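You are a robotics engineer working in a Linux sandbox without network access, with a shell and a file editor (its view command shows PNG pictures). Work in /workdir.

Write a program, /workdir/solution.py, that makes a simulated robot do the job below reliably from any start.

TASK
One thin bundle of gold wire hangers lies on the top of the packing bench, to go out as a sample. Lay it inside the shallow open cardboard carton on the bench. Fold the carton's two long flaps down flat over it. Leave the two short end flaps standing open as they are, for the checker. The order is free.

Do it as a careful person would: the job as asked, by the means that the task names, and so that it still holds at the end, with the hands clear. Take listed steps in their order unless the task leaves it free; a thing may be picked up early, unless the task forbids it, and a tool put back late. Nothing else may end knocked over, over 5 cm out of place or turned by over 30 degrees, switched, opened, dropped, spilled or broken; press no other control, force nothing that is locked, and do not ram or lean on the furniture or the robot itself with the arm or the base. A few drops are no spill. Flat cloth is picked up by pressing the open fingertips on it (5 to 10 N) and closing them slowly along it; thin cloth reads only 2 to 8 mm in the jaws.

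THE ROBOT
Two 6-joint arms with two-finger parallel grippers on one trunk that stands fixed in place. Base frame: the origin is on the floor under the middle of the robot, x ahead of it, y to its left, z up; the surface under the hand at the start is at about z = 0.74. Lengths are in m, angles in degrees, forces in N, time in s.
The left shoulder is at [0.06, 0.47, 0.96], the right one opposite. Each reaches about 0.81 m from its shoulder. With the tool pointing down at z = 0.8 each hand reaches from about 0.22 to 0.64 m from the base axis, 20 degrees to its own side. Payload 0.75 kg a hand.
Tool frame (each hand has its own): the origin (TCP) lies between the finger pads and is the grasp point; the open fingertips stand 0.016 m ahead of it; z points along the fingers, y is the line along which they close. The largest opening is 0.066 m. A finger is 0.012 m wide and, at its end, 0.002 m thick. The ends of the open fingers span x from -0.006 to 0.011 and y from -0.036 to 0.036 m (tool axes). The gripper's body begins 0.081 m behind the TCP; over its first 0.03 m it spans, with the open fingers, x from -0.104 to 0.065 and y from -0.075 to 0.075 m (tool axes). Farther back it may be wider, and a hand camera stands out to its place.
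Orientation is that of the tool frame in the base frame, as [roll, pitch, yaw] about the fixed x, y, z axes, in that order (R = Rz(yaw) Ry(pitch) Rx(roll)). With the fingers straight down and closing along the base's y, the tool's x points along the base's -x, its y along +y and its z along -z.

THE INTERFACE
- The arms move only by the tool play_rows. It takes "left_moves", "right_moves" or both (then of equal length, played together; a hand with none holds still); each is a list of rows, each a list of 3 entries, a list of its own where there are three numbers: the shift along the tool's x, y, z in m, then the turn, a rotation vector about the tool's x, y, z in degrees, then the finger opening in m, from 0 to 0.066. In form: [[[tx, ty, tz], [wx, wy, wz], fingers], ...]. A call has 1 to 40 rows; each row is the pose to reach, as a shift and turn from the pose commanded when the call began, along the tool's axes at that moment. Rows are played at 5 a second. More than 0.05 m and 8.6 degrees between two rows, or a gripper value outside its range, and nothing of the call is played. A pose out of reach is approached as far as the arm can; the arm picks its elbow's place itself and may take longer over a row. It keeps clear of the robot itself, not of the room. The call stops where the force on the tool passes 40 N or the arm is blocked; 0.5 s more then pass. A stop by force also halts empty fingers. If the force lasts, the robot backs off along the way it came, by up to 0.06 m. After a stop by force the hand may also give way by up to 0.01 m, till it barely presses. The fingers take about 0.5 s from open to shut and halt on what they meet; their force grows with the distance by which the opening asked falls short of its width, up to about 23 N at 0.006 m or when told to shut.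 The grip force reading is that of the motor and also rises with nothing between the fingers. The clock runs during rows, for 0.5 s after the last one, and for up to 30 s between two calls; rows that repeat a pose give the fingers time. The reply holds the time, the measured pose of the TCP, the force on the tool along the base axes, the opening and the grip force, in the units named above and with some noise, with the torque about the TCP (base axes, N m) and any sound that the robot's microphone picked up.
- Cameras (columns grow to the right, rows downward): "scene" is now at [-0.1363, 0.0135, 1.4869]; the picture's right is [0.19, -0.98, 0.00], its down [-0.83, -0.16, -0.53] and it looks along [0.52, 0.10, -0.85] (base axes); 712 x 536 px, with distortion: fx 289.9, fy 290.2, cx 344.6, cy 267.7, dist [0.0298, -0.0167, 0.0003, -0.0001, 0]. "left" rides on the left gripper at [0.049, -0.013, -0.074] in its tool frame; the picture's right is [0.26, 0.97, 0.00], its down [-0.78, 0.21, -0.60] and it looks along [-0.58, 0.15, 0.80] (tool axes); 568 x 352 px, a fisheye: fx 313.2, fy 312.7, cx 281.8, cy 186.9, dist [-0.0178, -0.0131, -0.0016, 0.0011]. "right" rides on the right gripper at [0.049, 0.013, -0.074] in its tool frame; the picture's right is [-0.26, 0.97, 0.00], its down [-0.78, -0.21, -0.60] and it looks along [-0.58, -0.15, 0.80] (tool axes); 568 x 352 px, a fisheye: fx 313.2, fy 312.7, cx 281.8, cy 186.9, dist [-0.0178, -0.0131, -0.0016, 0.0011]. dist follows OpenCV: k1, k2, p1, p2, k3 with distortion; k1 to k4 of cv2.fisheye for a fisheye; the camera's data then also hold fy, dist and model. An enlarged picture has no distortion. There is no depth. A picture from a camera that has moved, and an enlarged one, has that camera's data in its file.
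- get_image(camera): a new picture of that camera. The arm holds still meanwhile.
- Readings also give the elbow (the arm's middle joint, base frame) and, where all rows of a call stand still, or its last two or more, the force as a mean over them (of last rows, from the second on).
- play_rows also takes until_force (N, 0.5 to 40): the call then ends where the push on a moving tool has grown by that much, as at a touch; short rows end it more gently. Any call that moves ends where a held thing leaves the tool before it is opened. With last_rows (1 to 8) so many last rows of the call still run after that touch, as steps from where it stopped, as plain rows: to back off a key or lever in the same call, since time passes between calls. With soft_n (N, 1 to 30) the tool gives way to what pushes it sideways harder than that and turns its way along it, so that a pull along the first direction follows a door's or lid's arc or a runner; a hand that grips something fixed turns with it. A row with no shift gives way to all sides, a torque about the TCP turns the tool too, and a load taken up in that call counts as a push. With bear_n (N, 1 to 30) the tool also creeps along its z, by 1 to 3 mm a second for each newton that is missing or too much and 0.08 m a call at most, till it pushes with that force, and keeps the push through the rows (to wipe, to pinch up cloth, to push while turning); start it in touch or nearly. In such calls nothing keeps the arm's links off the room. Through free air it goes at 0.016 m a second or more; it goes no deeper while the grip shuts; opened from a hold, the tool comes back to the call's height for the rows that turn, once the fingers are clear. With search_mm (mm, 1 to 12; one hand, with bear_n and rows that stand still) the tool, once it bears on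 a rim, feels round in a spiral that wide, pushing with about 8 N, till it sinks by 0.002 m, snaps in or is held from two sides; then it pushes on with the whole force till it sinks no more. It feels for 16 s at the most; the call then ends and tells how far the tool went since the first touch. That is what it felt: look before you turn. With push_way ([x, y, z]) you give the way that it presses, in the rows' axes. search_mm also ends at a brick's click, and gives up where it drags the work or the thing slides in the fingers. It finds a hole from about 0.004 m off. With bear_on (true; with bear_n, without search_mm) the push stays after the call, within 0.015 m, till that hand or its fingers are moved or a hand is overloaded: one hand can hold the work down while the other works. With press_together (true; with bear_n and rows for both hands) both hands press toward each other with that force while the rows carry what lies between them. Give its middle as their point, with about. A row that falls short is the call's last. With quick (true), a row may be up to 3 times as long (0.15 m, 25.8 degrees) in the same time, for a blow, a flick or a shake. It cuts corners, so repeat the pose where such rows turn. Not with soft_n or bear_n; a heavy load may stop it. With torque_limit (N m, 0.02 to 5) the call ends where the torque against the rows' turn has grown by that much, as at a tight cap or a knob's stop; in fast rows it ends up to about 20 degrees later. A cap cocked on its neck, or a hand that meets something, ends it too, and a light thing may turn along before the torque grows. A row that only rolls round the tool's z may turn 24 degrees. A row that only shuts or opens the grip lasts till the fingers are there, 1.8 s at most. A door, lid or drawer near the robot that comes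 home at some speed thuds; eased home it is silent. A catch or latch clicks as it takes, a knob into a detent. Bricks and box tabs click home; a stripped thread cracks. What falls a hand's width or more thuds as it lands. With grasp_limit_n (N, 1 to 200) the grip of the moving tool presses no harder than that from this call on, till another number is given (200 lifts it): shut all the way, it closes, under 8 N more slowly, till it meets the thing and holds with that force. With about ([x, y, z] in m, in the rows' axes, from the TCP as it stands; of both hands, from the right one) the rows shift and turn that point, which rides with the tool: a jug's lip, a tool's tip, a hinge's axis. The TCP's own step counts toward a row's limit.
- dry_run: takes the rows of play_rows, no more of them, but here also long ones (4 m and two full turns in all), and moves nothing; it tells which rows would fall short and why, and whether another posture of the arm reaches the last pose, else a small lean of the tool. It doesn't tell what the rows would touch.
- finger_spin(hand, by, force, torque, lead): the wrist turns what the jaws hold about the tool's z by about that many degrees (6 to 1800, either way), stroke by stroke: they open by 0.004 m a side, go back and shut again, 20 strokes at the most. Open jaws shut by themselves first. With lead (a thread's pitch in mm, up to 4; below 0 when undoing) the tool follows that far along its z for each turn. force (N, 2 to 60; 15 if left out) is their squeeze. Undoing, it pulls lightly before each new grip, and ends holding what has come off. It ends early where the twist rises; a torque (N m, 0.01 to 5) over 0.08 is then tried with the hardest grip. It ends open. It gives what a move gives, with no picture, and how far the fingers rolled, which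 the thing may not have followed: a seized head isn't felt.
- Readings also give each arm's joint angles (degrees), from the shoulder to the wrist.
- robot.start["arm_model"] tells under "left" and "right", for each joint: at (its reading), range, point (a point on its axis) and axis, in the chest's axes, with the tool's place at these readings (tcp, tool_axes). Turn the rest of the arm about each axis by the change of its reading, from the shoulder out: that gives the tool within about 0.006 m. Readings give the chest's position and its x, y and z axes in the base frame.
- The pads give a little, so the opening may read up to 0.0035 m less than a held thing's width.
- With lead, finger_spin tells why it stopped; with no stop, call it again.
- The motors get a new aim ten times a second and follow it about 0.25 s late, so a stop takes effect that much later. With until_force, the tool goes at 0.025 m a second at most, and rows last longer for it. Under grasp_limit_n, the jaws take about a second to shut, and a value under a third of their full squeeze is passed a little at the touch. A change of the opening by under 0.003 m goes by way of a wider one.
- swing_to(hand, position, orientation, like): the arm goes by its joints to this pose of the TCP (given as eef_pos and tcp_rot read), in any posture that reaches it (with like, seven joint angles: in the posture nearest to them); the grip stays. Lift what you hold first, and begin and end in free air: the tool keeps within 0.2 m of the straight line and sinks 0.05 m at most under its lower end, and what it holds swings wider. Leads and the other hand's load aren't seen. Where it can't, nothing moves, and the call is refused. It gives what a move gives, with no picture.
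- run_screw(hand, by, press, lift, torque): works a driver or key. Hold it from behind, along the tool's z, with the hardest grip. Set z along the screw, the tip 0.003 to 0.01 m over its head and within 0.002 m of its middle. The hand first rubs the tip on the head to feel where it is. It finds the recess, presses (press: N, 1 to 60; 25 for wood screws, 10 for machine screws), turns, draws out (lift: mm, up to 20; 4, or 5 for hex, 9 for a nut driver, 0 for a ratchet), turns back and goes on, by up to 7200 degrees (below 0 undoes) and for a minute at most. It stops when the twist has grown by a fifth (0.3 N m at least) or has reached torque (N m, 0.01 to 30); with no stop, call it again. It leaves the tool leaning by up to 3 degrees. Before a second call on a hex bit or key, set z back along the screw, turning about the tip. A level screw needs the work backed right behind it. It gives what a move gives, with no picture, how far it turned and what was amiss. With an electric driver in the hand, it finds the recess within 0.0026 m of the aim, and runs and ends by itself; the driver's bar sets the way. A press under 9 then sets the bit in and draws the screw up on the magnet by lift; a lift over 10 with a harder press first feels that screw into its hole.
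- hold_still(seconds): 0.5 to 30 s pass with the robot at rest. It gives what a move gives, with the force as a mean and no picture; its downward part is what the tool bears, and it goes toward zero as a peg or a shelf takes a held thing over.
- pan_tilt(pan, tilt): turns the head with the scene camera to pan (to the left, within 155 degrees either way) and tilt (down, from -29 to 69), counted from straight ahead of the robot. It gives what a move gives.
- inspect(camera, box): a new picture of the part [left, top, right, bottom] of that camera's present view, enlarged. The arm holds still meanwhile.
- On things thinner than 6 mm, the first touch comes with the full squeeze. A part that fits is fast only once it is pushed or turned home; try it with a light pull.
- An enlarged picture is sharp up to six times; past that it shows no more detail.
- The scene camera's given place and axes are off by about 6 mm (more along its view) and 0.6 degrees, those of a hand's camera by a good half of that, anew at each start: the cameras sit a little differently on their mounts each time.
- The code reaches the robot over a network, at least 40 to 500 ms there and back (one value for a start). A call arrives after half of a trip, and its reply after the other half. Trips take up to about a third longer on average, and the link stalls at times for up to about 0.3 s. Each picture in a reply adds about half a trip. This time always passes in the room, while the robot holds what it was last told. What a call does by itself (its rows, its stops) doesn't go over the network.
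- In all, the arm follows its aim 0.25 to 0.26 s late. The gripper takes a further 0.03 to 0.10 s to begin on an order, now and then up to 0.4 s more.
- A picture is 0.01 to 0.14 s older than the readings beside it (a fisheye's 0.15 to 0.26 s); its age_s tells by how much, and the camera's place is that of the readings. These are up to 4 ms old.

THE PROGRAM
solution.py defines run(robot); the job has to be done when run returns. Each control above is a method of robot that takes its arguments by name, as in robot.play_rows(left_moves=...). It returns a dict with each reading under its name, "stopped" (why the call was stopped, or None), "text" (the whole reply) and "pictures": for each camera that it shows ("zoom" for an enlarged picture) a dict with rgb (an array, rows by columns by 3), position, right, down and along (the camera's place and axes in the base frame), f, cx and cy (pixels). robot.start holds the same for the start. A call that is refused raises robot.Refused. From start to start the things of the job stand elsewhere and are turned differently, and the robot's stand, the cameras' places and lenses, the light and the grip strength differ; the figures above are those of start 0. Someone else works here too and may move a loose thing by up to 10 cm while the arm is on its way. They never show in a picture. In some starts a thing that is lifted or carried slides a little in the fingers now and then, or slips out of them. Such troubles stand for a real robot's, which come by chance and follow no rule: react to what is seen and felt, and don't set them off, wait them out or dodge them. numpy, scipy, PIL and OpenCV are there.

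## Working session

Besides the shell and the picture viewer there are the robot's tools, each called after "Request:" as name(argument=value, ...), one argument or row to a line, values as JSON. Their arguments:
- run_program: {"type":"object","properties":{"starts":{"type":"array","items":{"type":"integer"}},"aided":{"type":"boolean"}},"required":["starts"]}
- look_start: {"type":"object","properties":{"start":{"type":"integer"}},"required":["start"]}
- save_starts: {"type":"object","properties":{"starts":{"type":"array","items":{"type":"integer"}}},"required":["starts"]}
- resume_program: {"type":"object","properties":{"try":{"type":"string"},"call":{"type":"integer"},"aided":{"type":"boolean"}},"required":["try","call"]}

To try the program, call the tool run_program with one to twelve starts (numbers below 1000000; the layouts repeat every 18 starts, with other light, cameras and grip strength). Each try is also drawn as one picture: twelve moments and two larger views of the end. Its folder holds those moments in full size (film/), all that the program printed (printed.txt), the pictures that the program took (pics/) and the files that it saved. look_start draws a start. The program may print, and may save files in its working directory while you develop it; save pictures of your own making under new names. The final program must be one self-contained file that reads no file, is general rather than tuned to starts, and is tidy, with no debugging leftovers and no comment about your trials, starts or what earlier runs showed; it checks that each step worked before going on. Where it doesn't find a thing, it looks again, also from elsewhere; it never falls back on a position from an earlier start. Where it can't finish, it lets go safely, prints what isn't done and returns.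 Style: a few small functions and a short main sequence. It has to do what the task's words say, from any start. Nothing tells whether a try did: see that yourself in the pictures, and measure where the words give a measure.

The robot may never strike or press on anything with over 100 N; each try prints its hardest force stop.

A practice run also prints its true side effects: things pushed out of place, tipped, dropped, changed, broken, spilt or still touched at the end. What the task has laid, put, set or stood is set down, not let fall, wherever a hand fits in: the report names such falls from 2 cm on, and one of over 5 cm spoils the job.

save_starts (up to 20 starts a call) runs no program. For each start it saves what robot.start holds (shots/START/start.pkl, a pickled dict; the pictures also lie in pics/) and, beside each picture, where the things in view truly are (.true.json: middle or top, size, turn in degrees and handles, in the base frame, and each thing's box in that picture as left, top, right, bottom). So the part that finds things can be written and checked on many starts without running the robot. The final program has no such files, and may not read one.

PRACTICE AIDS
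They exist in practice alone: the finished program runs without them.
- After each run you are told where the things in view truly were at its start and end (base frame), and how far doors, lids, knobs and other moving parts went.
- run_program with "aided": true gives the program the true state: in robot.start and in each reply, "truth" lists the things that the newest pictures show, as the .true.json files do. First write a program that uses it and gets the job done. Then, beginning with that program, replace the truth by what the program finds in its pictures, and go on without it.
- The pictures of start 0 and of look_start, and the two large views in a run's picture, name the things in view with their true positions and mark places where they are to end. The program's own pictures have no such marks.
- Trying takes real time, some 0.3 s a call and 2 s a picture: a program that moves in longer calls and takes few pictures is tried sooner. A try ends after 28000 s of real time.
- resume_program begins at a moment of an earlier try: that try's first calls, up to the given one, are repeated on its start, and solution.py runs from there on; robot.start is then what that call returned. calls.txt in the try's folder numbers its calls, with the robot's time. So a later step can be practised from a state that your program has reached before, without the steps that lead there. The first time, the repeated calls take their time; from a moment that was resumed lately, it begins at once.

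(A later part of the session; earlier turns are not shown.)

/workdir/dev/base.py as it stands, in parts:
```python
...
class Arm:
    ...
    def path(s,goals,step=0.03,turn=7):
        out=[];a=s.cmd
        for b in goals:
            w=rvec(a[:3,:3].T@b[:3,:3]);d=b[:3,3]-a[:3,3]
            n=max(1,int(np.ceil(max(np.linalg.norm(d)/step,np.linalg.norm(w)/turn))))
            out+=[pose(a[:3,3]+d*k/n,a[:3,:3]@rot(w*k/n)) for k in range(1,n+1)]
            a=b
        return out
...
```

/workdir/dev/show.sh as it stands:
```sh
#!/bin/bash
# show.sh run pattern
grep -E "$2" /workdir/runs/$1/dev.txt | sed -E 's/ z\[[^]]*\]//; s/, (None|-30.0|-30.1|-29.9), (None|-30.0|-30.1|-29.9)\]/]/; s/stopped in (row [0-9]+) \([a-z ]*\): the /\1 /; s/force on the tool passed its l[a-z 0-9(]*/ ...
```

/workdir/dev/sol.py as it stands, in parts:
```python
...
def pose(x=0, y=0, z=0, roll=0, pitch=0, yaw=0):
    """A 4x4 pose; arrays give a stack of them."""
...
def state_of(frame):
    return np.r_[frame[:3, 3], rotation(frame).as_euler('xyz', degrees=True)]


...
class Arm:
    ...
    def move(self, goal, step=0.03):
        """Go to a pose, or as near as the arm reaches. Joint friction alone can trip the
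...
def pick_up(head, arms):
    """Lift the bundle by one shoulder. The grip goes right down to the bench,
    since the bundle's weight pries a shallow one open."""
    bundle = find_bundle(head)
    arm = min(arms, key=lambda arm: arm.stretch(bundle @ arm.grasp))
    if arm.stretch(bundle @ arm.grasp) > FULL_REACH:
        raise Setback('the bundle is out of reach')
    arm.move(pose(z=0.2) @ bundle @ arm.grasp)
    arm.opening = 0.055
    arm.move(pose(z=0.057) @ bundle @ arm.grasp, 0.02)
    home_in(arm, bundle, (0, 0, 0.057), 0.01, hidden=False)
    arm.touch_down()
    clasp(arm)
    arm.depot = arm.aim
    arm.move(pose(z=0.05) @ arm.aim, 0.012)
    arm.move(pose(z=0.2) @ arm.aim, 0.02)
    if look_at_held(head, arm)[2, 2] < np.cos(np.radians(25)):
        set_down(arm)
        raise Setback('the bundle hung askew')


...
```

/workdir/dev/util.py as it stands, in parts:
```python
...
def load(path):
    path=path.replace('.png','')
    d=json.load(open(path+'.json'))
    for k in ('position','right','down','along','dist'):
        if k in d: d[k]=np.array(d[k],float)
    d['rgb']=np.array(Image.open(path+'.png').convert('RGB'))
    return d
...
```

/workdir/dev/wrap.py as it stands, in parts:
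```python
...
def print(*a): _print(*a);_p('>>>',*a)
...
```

View /workdir/runs/022_start74/film.png

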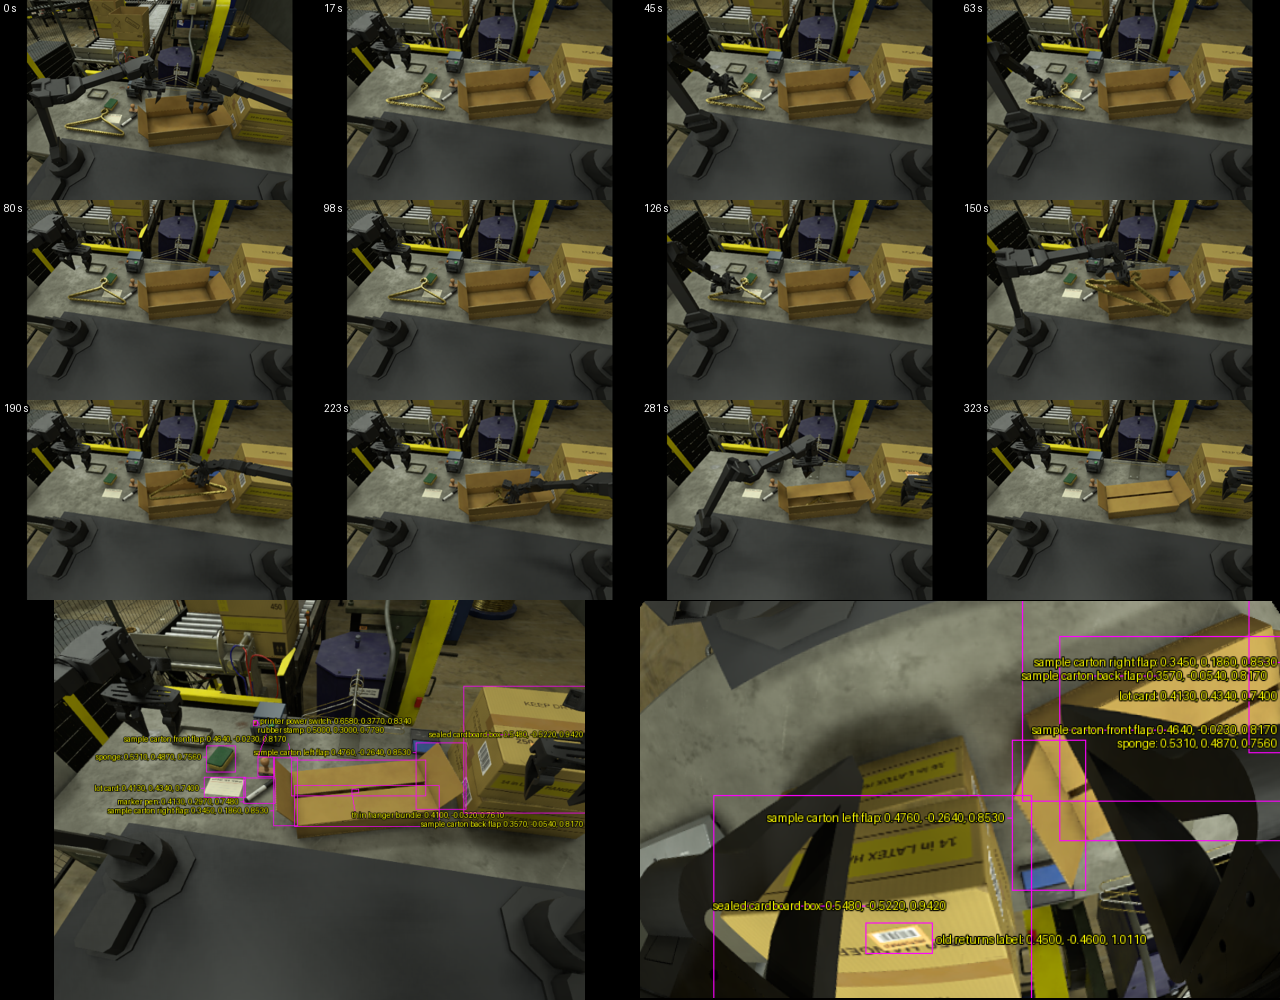

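```bash
cd /workdir && grep -l "left the tool" runs/*/dev.txt; for r in $(grep -l "left the tool" runs/*/dev.txt); do echo == $r; grep -B2 -A3 "left the tool" $r | sed -E 's/ z\[[^]]*\]//; s/  +/ /g' | cut -c1-250; done; ls runs | wc -l
```

```text
runs/012_start37/dev.txt
runs/012_start48/dev.txt
runs/013_start47/dev.txt
runs/017_start60/dev.txt
runs/021_start46/dev.txt
runs/022_start74/dev.txt
== runs/012_start37/dev.txt
#17 t38 pick_up/take/grip l at [0.3882, 0.477, 0.7729] err [ 3 -4 3] [-0.9 -0.8 0.2] F [2 1 6] w 0.0068 q [-17 21 134 58 32 48] | B [0.377, 0.453, 0.754] -90.0 tilt 0 C [0.492, -0.063] -71.0 fl [-10.0, -20.0, None, -30.0]
#18 t40 pick_up l at [0.3786, 0.4761, 0.8079] err [ -7 -5 -12] [-1.1 1.6 -0.6] F [ 5 2 -18] w 0.0096 q [-17 13 134 46 38 61] 
#19 t41 pick_up l at [0.3834, 0.4765, 0.8518] err [ -2 -4 -168] [-1.2 0.6 0.1] F [0 2 7] w 0.0001 q [-17 6 132 40 44 70] STOP stopped in row 4 (left hand): the held thing left the tool; the commanded pose is now the measured one 
>>> Setback: the bundle slipped out of the left hand
#20 t43 let_go/grip r at [0.2022, -0.3318, 1.1207] err [ 2 -2 1] [ 0.4 0.3 -0.3] F [0 2 4] w 0.0497 q [ 44 -29 106 0 103 44] | B [0.373, 0.449, 0.754] -90.0 tilt 0 C [0.492, -0.063] -71.0 fl [-10.0, -20.0, None, -30.0]
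#21 t44 let_go/park r at [0.2022, -0.3318, 1.1206] err [ 2 -2 1] [ 0.4 0.3 -0.3] F [0 2 4] w 0.0497 q [ 44 -29 106 0 103 44] 
--
#41 t88 pick_up/take/grip l at [0.38, 0.4739, 0.7707] err [-3 -1 -2] [-0.1 0.6 0.3] F [-6 -3 4] w 0.0069 q [-17 20 134 58 32 48] | B [0.369, 0.448, 0.754] -90.0 tilt 0 C [0.492, -0.063] -71.0 fl [-10.0, -20.0, None, -30.0]
#42 t90 pick_up l at [0.3738, 0.4736, 0.8064] err [ -9 -1 -17] [-0.3 2.7 -0.2] F [ 0 0 -20] w 0.0107 q [-17 13 134 46 38 61] 
#43 t91 pick_up l at [0.3813, 0.4741, 0.8529] err [ -2 -1 -170] [-0.4 1.3 0.4] F [2 1 6] w 0.0 q [-17 6 132 40 44 70] STOP stopped in row 4 (left hand): the held thing left the tool; the commanded pose is now the measured one 
>>> Setback: the bundle slipped out of the left hand
#44 t93 let_go/grip r at [0.2021, -0.3318, 1.1208] err [ 2 -2 1] [ 0.5 0.4 -0.4] F [1 3 4] w 0.0499 q [ 44 -29 106 1 103 44] | B [0.371, 0.446, 0.754] -88.0 tilt 0 C [0.492, -0.063] -71.0 fl [-10.0, -20.0, None, -30.0]
#45 t94 let_go/park r at [0.2021, -0.3318, 1.1208] err [ 2 -2 1] [ 0.5 0.4 -0.4] F [0 2 4] w 0.0499 q [ 44 -29 106 1 103 44] 
--
#65 t138 pick_up/take/grip l at [0.3778, 0.4721, 0.772] err [-2 1 -2] [-0.1 0.5 0.3] F [-6 -2 7] w 0.0067 q [-17 20 136 60 31 47] | B [0.368, 0.444, 0.754] -89.0 tilt 0 C [0.492, -0.063] -71.0 fl [-10.0, -20.0, None, -30.0]
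#66 t140 pick_up l at [0.37, 0.4709, 0.8063] err [ -9 0 -17] [-0.2 2.5 -0.3] F [ 4 -1 -18] w 0.0097 q [-17 12 136 48 36 61] 
#67 t141 pick_up l at [0.3756, 0.4712, 0.8503] err [ -4 0 -173] [-0.5 1.4 0.4] F [2 2 5] w 0.0 q [-17 5 134 42 42 70] STOP stopped in row 4 (left hand): the held thing left the tool; the commanded pose is now the measured one 
>>> Setback: the bundle slipped out of the left hand
#68 t143 let_go/grip r at [0.2021, -0.3319, 1.121] err [ 2 -2 1] [ 0.7 0.4 -0.5] F [0 3 3] w 0.0501 q [ 43 -29 106 1 103 44] | B [0.367, 0.442, 0.754] -88.0 tilt 0 C [0.492, -0.063] -71.0 fl [-10.0, -20.0, None, -30.0]
#69 t144 let_go/park r at [0.2021, -0.332, 1.121] err [ 2 -2 1] [ 0.6 0.4 -0.5] F [1 2 4] w 0.0501 q [ 43 -29 106 1 103 44] 
--
#89 t187 pick_up/take/grip l at [0.3717, 0.4653, 0.7714] err [-5 -1 -3] [-0.3 0.6 0.3] F [-7 0 8] w 0.0074 q [-16 19 138 62 30 47] | B [0.362, 0.439, 0.754] -88.0 tilt 0 C [0.492, -0.063] -71.0 fl [-10.0, -20.0, None, -30.0]
#90 t189 pick_up l at [0.3657, 0.4654, 0.8067] err [-11 -1 -17] [-0.1 2.6 -0.1] F [ 1 1 -18] w 0.0099 q [-15 11 137 48 35 62] 
#91 t190 pick_up l at [0.3732, 0.4663, 0.853] err [ -3 0 -171] [-0.2 1.3 0.5] F [1 1 6] w 0.0005 q [-16 4 135 41 42 73] STOP stopped in row 4 (left hand): the held thing left the tool; the commanded pose is now the measured one 
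>>> Setback: the bundle slipped out of the left hand
#92 t192 let_go/grip r at [0.2022, -0.3322, 1.1212] err [ 2 -2 1] [ 0.8 0.4 -0.6] F [1 3 4] w 0.05 q [ 43 -29 106 1 103 44] | B [0.368, 0.438, 0.754] -87.0 tilt 0 C [0.492, -0.063] -71.0 fl [-10.0, -20.0, None, -30.0]
#93 t193 let_go/park r at [0.2022, -0.3322, 1.1211] err [ 2 -2 1] [ 0.8 0.4 -0.6] F [0 3 4] w 0.05 q [ 43 -29 106 1 103 44] 
== runs/012_start48/dev.txt
#112 t210 pick_up/take r at [0.451, -0.0309, 0.8388] err [ 5 -31 -21] [ 10.6 -11.7 -5.2] F [4 7 0] w 0.0549 q [ 61 71 22 -41 96 66] 
#113 t212 pick_up/take r at [0.4498, -0.0323, 0.8272] err [ 3 -24 1] [ 12.8 -14.1 -5.7] F [ 6 13 1] w 0.0549 q [ 61 70 24 -40 95 66] 
#114 t213 pick_up/take/grip r at [0.4508, -0.0314, 0.8315] err [ 4 -23 5] [ 13.1 -14.2 -5.8] F [-4 -6 -1] w 0.0001 q [ 61 71 23 -40 95 65] STOP stopped in row 2 (right hand): the held thing left the tool; the commanded pose is now the measured one | 
>>> Setback: the right hand closed on nothing
#115 t215 let_go/grip r at [0.4505, -0.0319, 0.8281] err [ 0 -1 -3] [-0.1 -0. -0.1] F [ -6 -12 -1] w 0.0504 q [ 61 71 24 -40 95 66] | B [0.48, -0.037, 0.796] -170.0 tilt 22 C [0.469, -0.032] 10.0 fl [-35.5, -46.4, -29.9, -30.2]
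#116 t216 let_go/park r at [0.4492, -0.0342, 0.8833] err [ -2 -3 -117] [-0.8 0.6 0.2] F [ 0 -2 -6] w 0.0504 q [ 61 70 14 -41 103 58] 
== runs/013_start47/dev.txt
#57 t135 lay_in r at [0.4949, -0.1614, 0.7812] err [ -6 -5 -26] [-1.3 1.9 0.4] F [-1 0 0] w 0.01/20.4 q [ 28 70 30 19 101 -98] STOP stopped in row 13 (right hand): the force on the tool passed its limit at 4 | B [0.468, -0.158, 0.762] -28.0 tilt 1 C 
#58 t138 lay_in r at [0.4963, -0.1597, 0.7863] err [ -4 -3 -21] [-1.1 1.7 0.2] F [-8 -5 -6] w 0.011/20.1 q [ 28 70 29 19 102 -97] | B [0.47, -0.157, 0.767] -27.0 tilt 3 C [0.466, -0.153] 152.0 fl [-10.0, -20.3, -30.0, -29.9]
#59 t139 lay_in r at [0.4968, -0.1462, 0.8109] err [ 2 -8 3] [ 1.1 -1.3 0.7] F [6 3 0] w 0.0/13.7 q [ 30 70 22 20 105 -93] STOP stopped in row 3 (right hand): the held thing left the tool; the commanded | B [0.469, -0.15, 0.761] -26.0 tilt 0 C [0.465
>>> Setback: the bundle slipped out of the right hand
#61 t142 retreat/grip r at [0.4963, -0.1461, 0.8104] err [-1 0 0] [0. 0.1 0. ] F [-20 -11 -1] w 0.0501/0.1 q [ 30 70 23 20 105 -93] | B [0.469, -0.15, 0.761] -26.0 tilt 0 C [0.465, -0.149] 153.0 fl [-10.0, -20.3, -30.0, -29.9]
#62 t143 retreat r at [0.4994, -0.1459, 0.8238] err [-19 7 -32] [ 0.4 -0.4 0.1] F [7 4 3] w 0.0501/0.1 q [ 30 71 18 20 108 -92] 
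== runs/017_start60/dev.txt
#26 t57 pick_up/clasp/grip l at [0.3854, 0.519, 0.7583] err [-2 -7 -3] [-1.6 0.3 -0.3] F [0 2 4] w 0.007/27.8 q [-25 26 127 48 38 51] | B [0.373, 0.501, 0.754] -90.0 tilt 0 C [0.429, -0.059] 112.0 fl [-10.0, -20.0, None, None]
#27 t59 pick_up l at [0.3814, 0.5201, 0.7959] err [ -6 -6 -15] [-1.6 1.3 -0.9] F [ 4 1 -19] w 0.0084/28.0 q [-25 19 128 41 44 59] 
#28 t62 pick_up l at [0.3873, 0.5264, 0.9989] err [ 0 0 -12] [-1.8 0.9 -0.1] F [4 1 5] w 0.0002/18.8 q [-26 -4 111 28 77 84] STOP stopped in row 10 (left hand): the held thing left the tool; the commanded 
>>> Setback: the bundle slipped out of the left hand
#31 t66 retreat/let_go/grip l at [0.3869, 0.5265, 0.9981] err [ 0 0 -1] [-0. 0.1 -0. ] F [4 2 2] w 0.0402/0.1 q [-26 -4 111 28 77 84] | B [0.423, 0.517, 0.759] -80.0 tilt 4 C [0.429, -0.059] 112.0 fl [-10.0, -20.0, -30.0, -30.0]
#32 t68 retreat/let_go l at [0.3769, 0.556, 1.0525] err [ 1 0 -9] [-0.8 1.1 0.2] F [ 1 -1 -8] w 0.0402/0.0 q [-31 -4 101 27 90 85] 
== runs/021_start46/dev.txt
#26 t53 pick_up/clasp/grip l at [0.4807, 0.4282, 0.7568] err [0 2 1] [ 0.2 -0. -0.1] F [3 1 1] w 0.0065/33.1 q [ -6 32 113 48 34 71] | B [0.474, 0.401, 0.754] -91.0 tilt 0 C [0.526, -0.219] 17.0 fl [-10.0, -20.0, None, -30.0]
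#27 t54 pick_up l at [0.4747, 0.4295, 0.7879] err [ -6 3 -18] [ 0.7 1.9 -0.7] F [ 8 0 -19] w 0.0077/32.9 q [ -6 27 113 40 38 79] 
#28 t57 pick_up l at [0.4798, 0.4286, 0.9202] err [ -1 2 -86] [0.4 1.1 0.2] F [3 1 6] w 0.0/22.5 q [ -5 12 107 29 56 96] STOP stopped in row 9 (left hand): the held thing left the tool; the commanded p 
>>> Setback: the bundle slipped out of the left hand
#31 t62 retreat/let_go/grip l at [0.4791, 0.4286, 0.9179] err [-1 0 -2] [0.3 0.3 0.1] F [-6 0 -1] w 0.0399/0.0 q [ -5 12 107 29 56 96] | B [0.5, 0.408, 0.767] -87.0 tilt 8 C [0.526, -0.219] 17.0 fl [-10.0, -20.0, None, -30.0]
#32 t64 retreat/let_go l at [0.433, 0.5141, 0.951] err [ -2 -4 -16] [-0.7 1.6 0.1] F [ 4 1 -6] w 0.0399/0.0 q [-20 5 109 28 67 86] 
== runs/022_start74/dev.txt
#28 t62 pick_up/clasp/grip l at [0.3837, 0.5279, 0.7555] err [-1 -6 -1] [-1.5 0.3 0.3] F [-4 -3 2] w 0.0067/32.8 q [-26 25 130 52 34 43] | B [0.375, 0.502, 0.754] -90.0 tilt 0 C [0.404, -0.043] 106.0 fl [-10.0, -20.0, None, None]
#29 t64 pick_up l at [0.379, 0.5271, 0.7928] err [ -6 -7 -14] [-1.6 1.5 -0.8] F [ 6 0 -18] w 0.0083/32.9 q [-26 18 130 42 40 53] 
#30 t67 pick_up l at [0.3839, 0.5304, 0.9322] err [ -1 -4 -75] [-1.8 0.7 -0.2] F [2 0 6] w 0.0/25.4 q [-26 -1 121 30 62 73] STOP stopped in row 9 (left hand): the held thing left the tool; the commanded p 
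>>> Setback: the bundle slipped out of the left hand
#33 t72 retreat/let_go/grip l at [0.3835, 0.5298, 0.9302] err [ 0 -1 -2] [-0.1 -0. 0.2] F [1 0 1] w 0.0401/0.1 q [-26 -1 122 30 62 73] | B [0.408, 0.506, 0.772] -89.0 tilt 8 C [0.404, -0.043] 106.0 fl [-10.0, -20.0, -30.0, None]
#34 t74 retreat/let_go l at [0.3376, 0.6174, 0.9663] err [ -3 -3 -12] [-1.4 1.3 0.2] F [-1 -4 -7] w 0.0401/0.0 q [-44 -1 114 26 78 63] 
60
```

```bash
cd /workdir && for r in runs/022_* runs/021_* runs/017_*; do echo -n "$(basename $r): "; grep -A1 -E "pic zoom \S*look_at_held" $r/dev.txt | grep track | sed -E 's/.* d \[(.*)\]/\1/' | awk '{printf "[%d %d %d] ", $4,$5,$6}'; echo; done; dev/show.sh 022_start74 'lay_in|track' 230 | sed -n 8,36p
```

```text
022_start61: [1 -1 4] [0 -2 3] [0 -5 1] 
022_start72: [0 2 1] [3 -2 0] [1 0 -2] 
022_start73: [0 2 1] [2 -1 0] [2 -1 0] 
022_start74: [-4 0 1] [0 1 0] [0 0 1] 
022_start75: [-2 -2 6] [-2 0 4] [-2 -1 -1] 
022_start76: [-2 1 0] [-1 1 -1] [2 1 -2] 
021_start23: [-1 1 0] [0 2 -1] [5 1 4] 
021_start46: [3 -1 1] [3 0 2] [0 0 0] 
021_start56: [0 -2 2] [4 -3 1] [0 2 0] 
021_start61: [1 0 4] [0 -1 4] [-3 -12 6] [-5 -28 9] [-3 -30 8] [-3 -28 7] [-4 -27 7] 
021_start68: [-4 2 -1] [-3 0 -3] [0 1 0] 
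021_start69: [3 2 -1] [3 1 -3] [-3 1 -2] 
017_start54: [0 4 2] [1 0 0] [2 -1 1] 
017_start56: [-1 -1 2] [1 -1 1] [1 4 -2] 
017_start57: [-4 -4 5] [-8 0 4] [-1 0 -1] 
017_start60: [3 2 1] [5 0 2] [1 3 0] 
017_start61: [1 0 4] [0 -1 4] [0 -6 0] 
017_start62: [-3 -3 10] [-9 -1 9] [5 4 2] 
017_start67: [-2 1 2] [-1 1 2] [0 0 1] 
017_start68: [-3 2 -1] [-2 0 -3] [0 3 0] 
017_start69: [3 2 -1] [3 1 -3] [-3 1 -2] 
017_start71: [2 0 3] [2 0 2] [-1 0 -2] 
 #87 pic zoom lay_in B [0.401, -0.052, 0.989] -73.0 tilt 14 C [0.404, -0.043] 106.0 fl [-10.0, -20.0]
 track carton score 0.71 state [0.41 -0.053 0.816 0.805 0.982 106.546 -8.437 -17.554 -30.572 -33.486] d [0.6 0.3 -0.9 0.1 0. 0. ]
 track bundle score 0.60 state [0.407 -0.06 0.99 12.991 -2.589 -72.362] d [-1.3 -4.9 0.4 -0.9 -0.9 0.1]
#88 t189 lay_in r at [0.4232, -0.0732, 0.9503] err [-1 -3 -6] [-1.7 -0.2 1.2] F [2 2 2] w 0.0055/33.0 q [41 18 96 33 35 -64] | B [0.407, -0.046, 0.96] -73.0 tilt 17 C [0.404, -0.043] 106.0 fl [-10.0, -20.0]
 #90 pic zoom lay_in B [0.407, -0.046, 0.959] -73.0 tilt 17 C [0.404, -0.043] 106.0 fl [-10.0, -20.0]
 track carton score 0.73 state [0.41 -0.053 0.816 0.869 1.03 106.495 -7.79 -17.699 -30.664 -33.166] d [-0.3 -0.2 0.3 0.1 0. -0.1]
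 track bundle score 0.59 state [0.414 -0.054 0.959 16.228 -0.186 -72.995] d [0. -0.7 -0.7 0.6 -0.3 0.3]
#91 t199 lay_in r at [0.422, -0.0726, 0.8923] err [0 -3 -6] [-1.4 -0.4 1.4] F [3 1 0] w 0.0055/32.4 q [41 23 100 42 28 -74] | B [0.406, -0.045, 0.902] -73.0 tilt 16 C [0.404, -0.043] 106.0 fl [-10.0, -20.0]
 #93 pic zoom lay_in B [0.406, -0.045, 0.901] -73.0 tilt 16 C [0.404, -0.043] 106.0 fl [-10.0, -20.0]
 track carton score 0.70 state [0.41 -0.053 0.817 0.913 1.065 106.549 -8.331 -17.485 -30.361 -32.551] d [-0.2 0.3 0.3 0. 0. 0.1]
 track bundle score 0.46 state [0.415 -0.055 0.897 14.009 0.166 -73.045] d [2.1 -1.7 -3.4 -1.3 -0. 0.4]
#94 t210 lay_in r at [0.418, -0.069, 0.8563] err [0 -2 -6] [-1.1 -0.1 1.2] F [4 2 0] w 0.0055/32.9 q [42 27 102 53 22 -85] | B [0.402, -0.042, 0.866] -74.0 tilt 17 C [0.404, -0.043] 106.0 fl [-10.0, -20.0]
 #96 pic zoom lay_in B [0.401, -0.042, 0.865] -74.0 tilt 17 C [0.404, -0.043] 106.0 fl [-10.0, -20.0]
 track carton score 0.76 state [0.41 -0.053 0.817 0.957 1.012 106.565 -8.797 -17.113 -30.42 -32.099] d [-0.1 -0.1 0.3 0. -0.1 0. ]
 track bundle score 0.26 state [0.409 -0.052 0.861 16.754 -0.211 -73.76 ] d [-2.1 -0.4 -0.1 1.9 -0.6 -0.3]
#97 t218 lay_in r at [0.4161, -0.0721, 0.8211] err [-5 -5 -10] [-1.6 0.2 1.1] F [-14 -10 0] w 0.0055/33.6 q [41 31 102 58 22 -91] | B [0.4, -0.045, 0.83] -74.0 tilt 15 C [0.403, -0.043] 106.0 fl [-10.0, -20.0]
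#98 t220 lay_in r at [0.4144, -0.0711, 0.8189] err [1 -3 -7] [-1.2 -0.1 1.1] F [5 2 0] w 0.0055/33.3 q [41 32 103 64 21 -96] | B [0.398, -0.044, 0.828] -73.0 tilt 15 C [0.401, -0.044] 106.0 fl [-10.0, -20.0]
#99 t221 lay_in r at [0.4058, -0.0753, 0.7932] err [-2 -6 -9] [-1.3 -0.1 0.6] F [-10 -9 0] w 0.0055/32.8 q [42 34 104 64 22 -96] | B [0.39, -0.048, 0.802] -74.0 tilt 12 C [0.393, -0.047] 106.0 fl [-10.0, -20.0]
#100 t223 lay_in r at [0.4051, -0.0721, 0.7751] err [-6 -5 -10] [-1.5 -0.2 1.1] F [-14 -10 0] w 0.0055/33.1 q [41 38 98 54 28 -84] | B [0.39, -0.045, 0.785] -73.0 tilt 5 C [0.392, -0.047] 106.0 fl [-10.0, -20.0]
#101 t224 lay_in/lower r at [0.4047, -0.0717, 0.7702] err [-6 -4 -9] [-1.2 0.5 1.2] F [-11 -8 1] w 0.0055/33.2 q [40 39 98 55 29 -85] | B [0.39, -0.044, 0.78] -73.0 tilt 5 C [0.392, -0.047] 106.0 fl [-10.0, -20.0]
#102 t225 lay_in/lower r at [0.4053, -0.0712, 0.7676] err [-6 -4 -5] [-1. 0.5 1.3] F [-13 -13 4] w 0.0055/32.9 q [40 40 98 56 29 -86] | B [0.39, -0.044, 0.777] -73.0 tilt 5 C [0.392, -0.047] 106.0 fl [-10.0, -20.0]
#103 t226 lay_in/lower r at [0.4069, -0.0695, 0.7673] err [-4 -2 0] [-0.5 0. 1.3] F [-14 -12 11] w 0.0055/32.3 q [40 40 97 58 28 -87] | B [0.392, -0.042, 0.777] -73.0 tilt 5 C [0.392, -0.047] 106.0 fl [-10.0, -20.0]
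#104 t228 lay_in/lower r at [0.4086, -0.0678, 0.7672] err [-2 -1 6] [0.1 -0.3 1.3] F [-15 -14 17] w 0.0055/32.7 q [40 40 97 59 28 -89] | B [0.393, -0.041, 0.777] -73.0 tilt 6 C [0.394, -0.045] 106.0 fl [-10.0, -20.0]
#105 t229 lay_in/lower r at [0.4106, -0.066, 0.7669] err [0 1 12] [0.6 -0.7 1.1] F [-16 -16 21] w 0.0054/32.9 q [40 41 97 60 28 -90] | B [0.395, -0.039, 0.777] -73.0 tilt 6 C [0.395, -0.043] 106.0 fl [-10.0, -20.0]
#106 t230 lay_in/lower r at [0.4124, -0.0643, 0.7671] err [2 3 18] [1.1 -1.1 1. ] F [-16 -17 26] w 0.0054/33.4 q [40 41 97 62 28 -91] | B [0.397, -0.037, 0.777] -73.0 tilt 6 C [0.397, -0.041] 106.0 fl [-10.0, -20.0]
#107 t232 lay_in/let_go/grip r at [0.4109, -0.0624, 0.7681] err [0 5 19] [1.5 -1.2 1.6] F [2 2 1] w 0.0404/0.1 q [40 41 97 62 28 -92] STOP short arm can: row 1 (row 1: the arm can't take that pose from this posture | B [0.4, -0.03
#108 t234 lay_in/let_go/grip r at [0.411, -0.0625, 0.768] err [0 0 0] [-0. -0.1 -0.1] F [2 2 -1] w 0.0404/0.2 q [40 41 97 62 28 -92] | B [0.4, -0.035, 0.761] -73.0 tilt 0 C [0.4, -0.041] 106.0 fl [-10.0, -20.0]
#109 t236 lay_in/let_go r at [0.4096, -0.0687, 0.8356] err [-7 -10 -42] [-1.7 1.3 -0.3] F [-2 -1 -9] w 0.0404/0.0 q [40 32 96 46 34 -74] | B [0.4, -0.036, 0.761] -73.0 tilt 0 C [0.4, -0.041] 106.0 fl [-10.0, -20.0]
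#110 t238 lay_in/let_go/park r at [0.4128, -0.0656, 0.9569] err [-3 -7 -43] [-1.7 1.3 -0.2] F [-1 0 -8] w 0.0404/0.1 q [40 21 88 33 49 -56] | B [0.4, -0.036, 0.761] -73.0 tilt 0 C [0.4, -0.041] 106.0 fl [-10.0, -20.0]
```

```bash
cd /workdir && cat > dev/fall.sh <<'E'
#!/bin/bash
for r in /workdir/runs/$1_*; do echo -n "$(basename $r): "; grep -B1 -m1 "lay_in/let_go/grip" $r/dev.txt | head -1 | sed -E 's/.* at \[[^,]*,[^,]*, ([^]]*)\] err (\[[^]]*\]).* F (\[[^]]*\]) w (\S+) .*\| B \[[^,]*,[^,]*, ([^]]*)\] \S+ (tilt \S+).*/tcpz \1 err \2 F \3 w \4 Bz \5 \6/'; done
E
chmod +x dev/fall.sh; dev/fall.sh 022; dev/fall.sh 021; dev/fall.sh 017
```

```text
022_start61: tcpz 0.7705 err [ 1  4 15] F [-19 -12  18] w 0.0068/28.2 Bz 0.762 tilt 1
022_start72: tcpz 0.7694 err [ 0  2 14] F [-15 -15  19] w 0.0071/27.1 Bz 0.767 tilt 3
022_start73: tcpz 0.7629 err [ 2  4 17] F [-18 -15  19] w 0.0071/19.5 Bz 0.767 tilt 3
022_start74: tcpz 0.7671 err [ 2  3 18] F [-16 -17  26] w 0.0054/33.4 Bz 0.777 tilt 6
022_start75: tcpz 0.7618 err [ 1  4 18] F [-15 -16  18] w 0.0071/33.1 Bz 0.765 tilt 2
022_start76: tcpz 0.7694 err [ 3  3 18] F [-13 -14  22] w 0.0071/33.4 Bz 0.772 tilt 5
021_start23: tcpz 0.7658 err [ 3  1 18] F [3 5 4] w 0.0081/31.7 Bz 0.767 tilt 4
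021_start46: tcpz 0.7669 err [ 0 -3 13] F [-5 -2  5] w 0.0069/32.9 Bz 0.774 tilt 3
021_start56: tcpz 0.767 err [ 1  3 15] F [-13 -12  18] w 0.007/28.9 Bz 0.77 tilt 5
021_start61: 021_start68: tcpz 0.7638 err [ 0  3 13] F [-15 -13  18] w 0.0069/33.1 Bz 0.769 tilt 4
021_start69: tcpz 0.7578 err [ 1  2 14] F [-18 -12  18] w 0.0076/28.3 Bz 0.77 tilt 4
017_start54: tcpz 0.7692 err [ 2  4 16] F [-15 -16  23] w 0.0075/33.4 Bz 0.768 tilt 4
017_start56: tcpz 0.7747 err [ 3 18 17] F [-16 -12   0] w 0.0074/29.3 Bz 0.773 tilt 7
017_start57: tcpz 0.7631 err [ 1  3 17] F [-18 -17  17] w 0.007/33.1 Bz 0.77 tilt 4
017_start60: tcpz 0.7681 err [ 2  2 13] F [-16 -13  18] w 0.0074/27.7 Bz 0.768 tilt 4
017_start61: tcpz 0.774 err [-1  3 14] F [-20 -13  22] w 0.0067/27.9 Bz 0.764 tilt 1
017_start62: tcpz 0.7645 err [ 1  2 15] F [-15 -16  19] w 0.007/32.5 Bz 0.767 tilt 4
017_start67: tcpz 0.7641 err [ 2  3 19] F [-12 -16  20] w 0.0073/33.1 Bz 0.769 tilt 5
017_start68: tcpz 0.7638 err [ 2  3 18] F [-16 -14  20] w 0.0069/32.7 Bz 0.768 tilt 4
017_start69: tcpz 0.7596 err [ 2  3 17] F [-20 -12  20] w 0.0073/28.0 Bz 0.767 tilt 3
017_start71: tcpz 0.7628 err [ 1  4 18] F [-16 -16  18] w 0.0074/19.9 Bz 0.771 tilt 5
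```

```bash
cd /workdir && python3 - <<'E'
s=open('dev/sol.py').read()
def rep(a,b):
    global s
    assert s.count(a)==1,(s.count(a),a)
    s=s.replace(a,b)
rep("""    arm.move(pose(z=0.2) @ arm.aim, 0.02)
    if look""","""    arm.move(pose(0.32, arm.aim[1, 3], 1.0, *state_of(arm.aim)[3:]), 0.02)  # clear of the clutter
    if look""")
open('dev/sol.py','w').write(s)
E
cat dev/sol.py dev/wrap.py > solution.py; python3 - <<'E'
import sys;sys.path.insert(0,'/workdir/dev')
import json,glob
for k in range(18):
    f=sorted(glob.glob('/workdir/shots/%d/pics/*scene*.true.json'%k))[0];T=json.load(open(f))
    T=T if isinstance(T,list) else T.get('things',T)
    d={}
    for t in T: d.setdefault(t['name'],{}).update(t)
    b=d.get('thin hanger bundle',{});c=d.get('sample carton',{})
    print(k,b.get('centre'),b.get('yaw'),c.get('centre') or c.get('top'),c.get('yaw'))
E
```

```text
0 [0.378, 0.503, 0.754] -90.0 [0.397, -0.067, 0.777] -72.0
1 [0.378, 0.453, 0.754] -90.0 [0.492, -0.063, 0.777] -71.0
2 [0.378, 0.503, 0.754] -90.0 [0.404, -0.043, 0.777] 106.0
3 [0.378, 0.503, 0.754] -90.0 [0.436, -0.009, 0.777] -52.0
4 [0.378, 0.503, 0.754] -90.0 [0.432, -0.068, 0.777] -116.0
5 [0.428, 0.503, 0.754] -90.0 [0.46, -0.132, 0.777] 174.0
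6 [0.378, 0.503, 0.754] -90.0 [0.429, -0.059, 0.777] 112.0
7 [0.428, 0.453, 0.754] -90.0 [0.5, -0.078, 0.777] -70.0
8 [0.378, 0.553, 0.754] -90.0 [0.374, -0.022, 0.777] 92.0
9 [0.378, 0.503, 0.754] -90.0 [0.44, -0.05, 0.777] -47.0
10 [0.478, 0.403, 0.754] -90.0 [0.526, -0.219, 0.777] 17.0
11 [0.428, 0.503, 0.754] -90.0 [0.459, -0.129, 0.777] 150.0
12 [0.478, 0.503, 0.754] -90.0 [0.472, -0.033, 0.777] 9.0
13 [0.378, 0.503, 0.754] -90.0 [0.444, -0.02, 0.777] 64.0
14 [0.378, 0.453, 0.754] -90.0 [0.464, -0.053, 0.777] -96.0
15 [0.378, 0.453, 0.754] -90.0 [0.473, -0.122, 0.777] -67.0
16 [0.428, 0.503, 0.754] -90.0 [0.447, -0.008, 0.777] 130.0
17 [0.378, 0.503, 0.754] -90.0 [0.425, -0.009, 0.777] -61.0
```

```bash
cd /workdir && python3 - <<'E'
s=open('dev/sol.py').read()
def rep(a,b):
    global s
    assert s.count(a)==1,(s.count(a),a)
    s=s.replace(a,b)
rep("""    arm.move(pose(0.32, arm.aim[1, 3], 1.0, *state_of(arm.aim)[3:]), 0.02)  # clear of the clutter
""","""    arm.move(pose(-0.05, 0, 0.2) @ arm.aim, 0.02)  # up and away from the small things on the bench
""")
open('dev/sol.py','w').write(s)
E
cat dev/sol.py dev/wrap.py > solution.py
```

```text
(no output)
```

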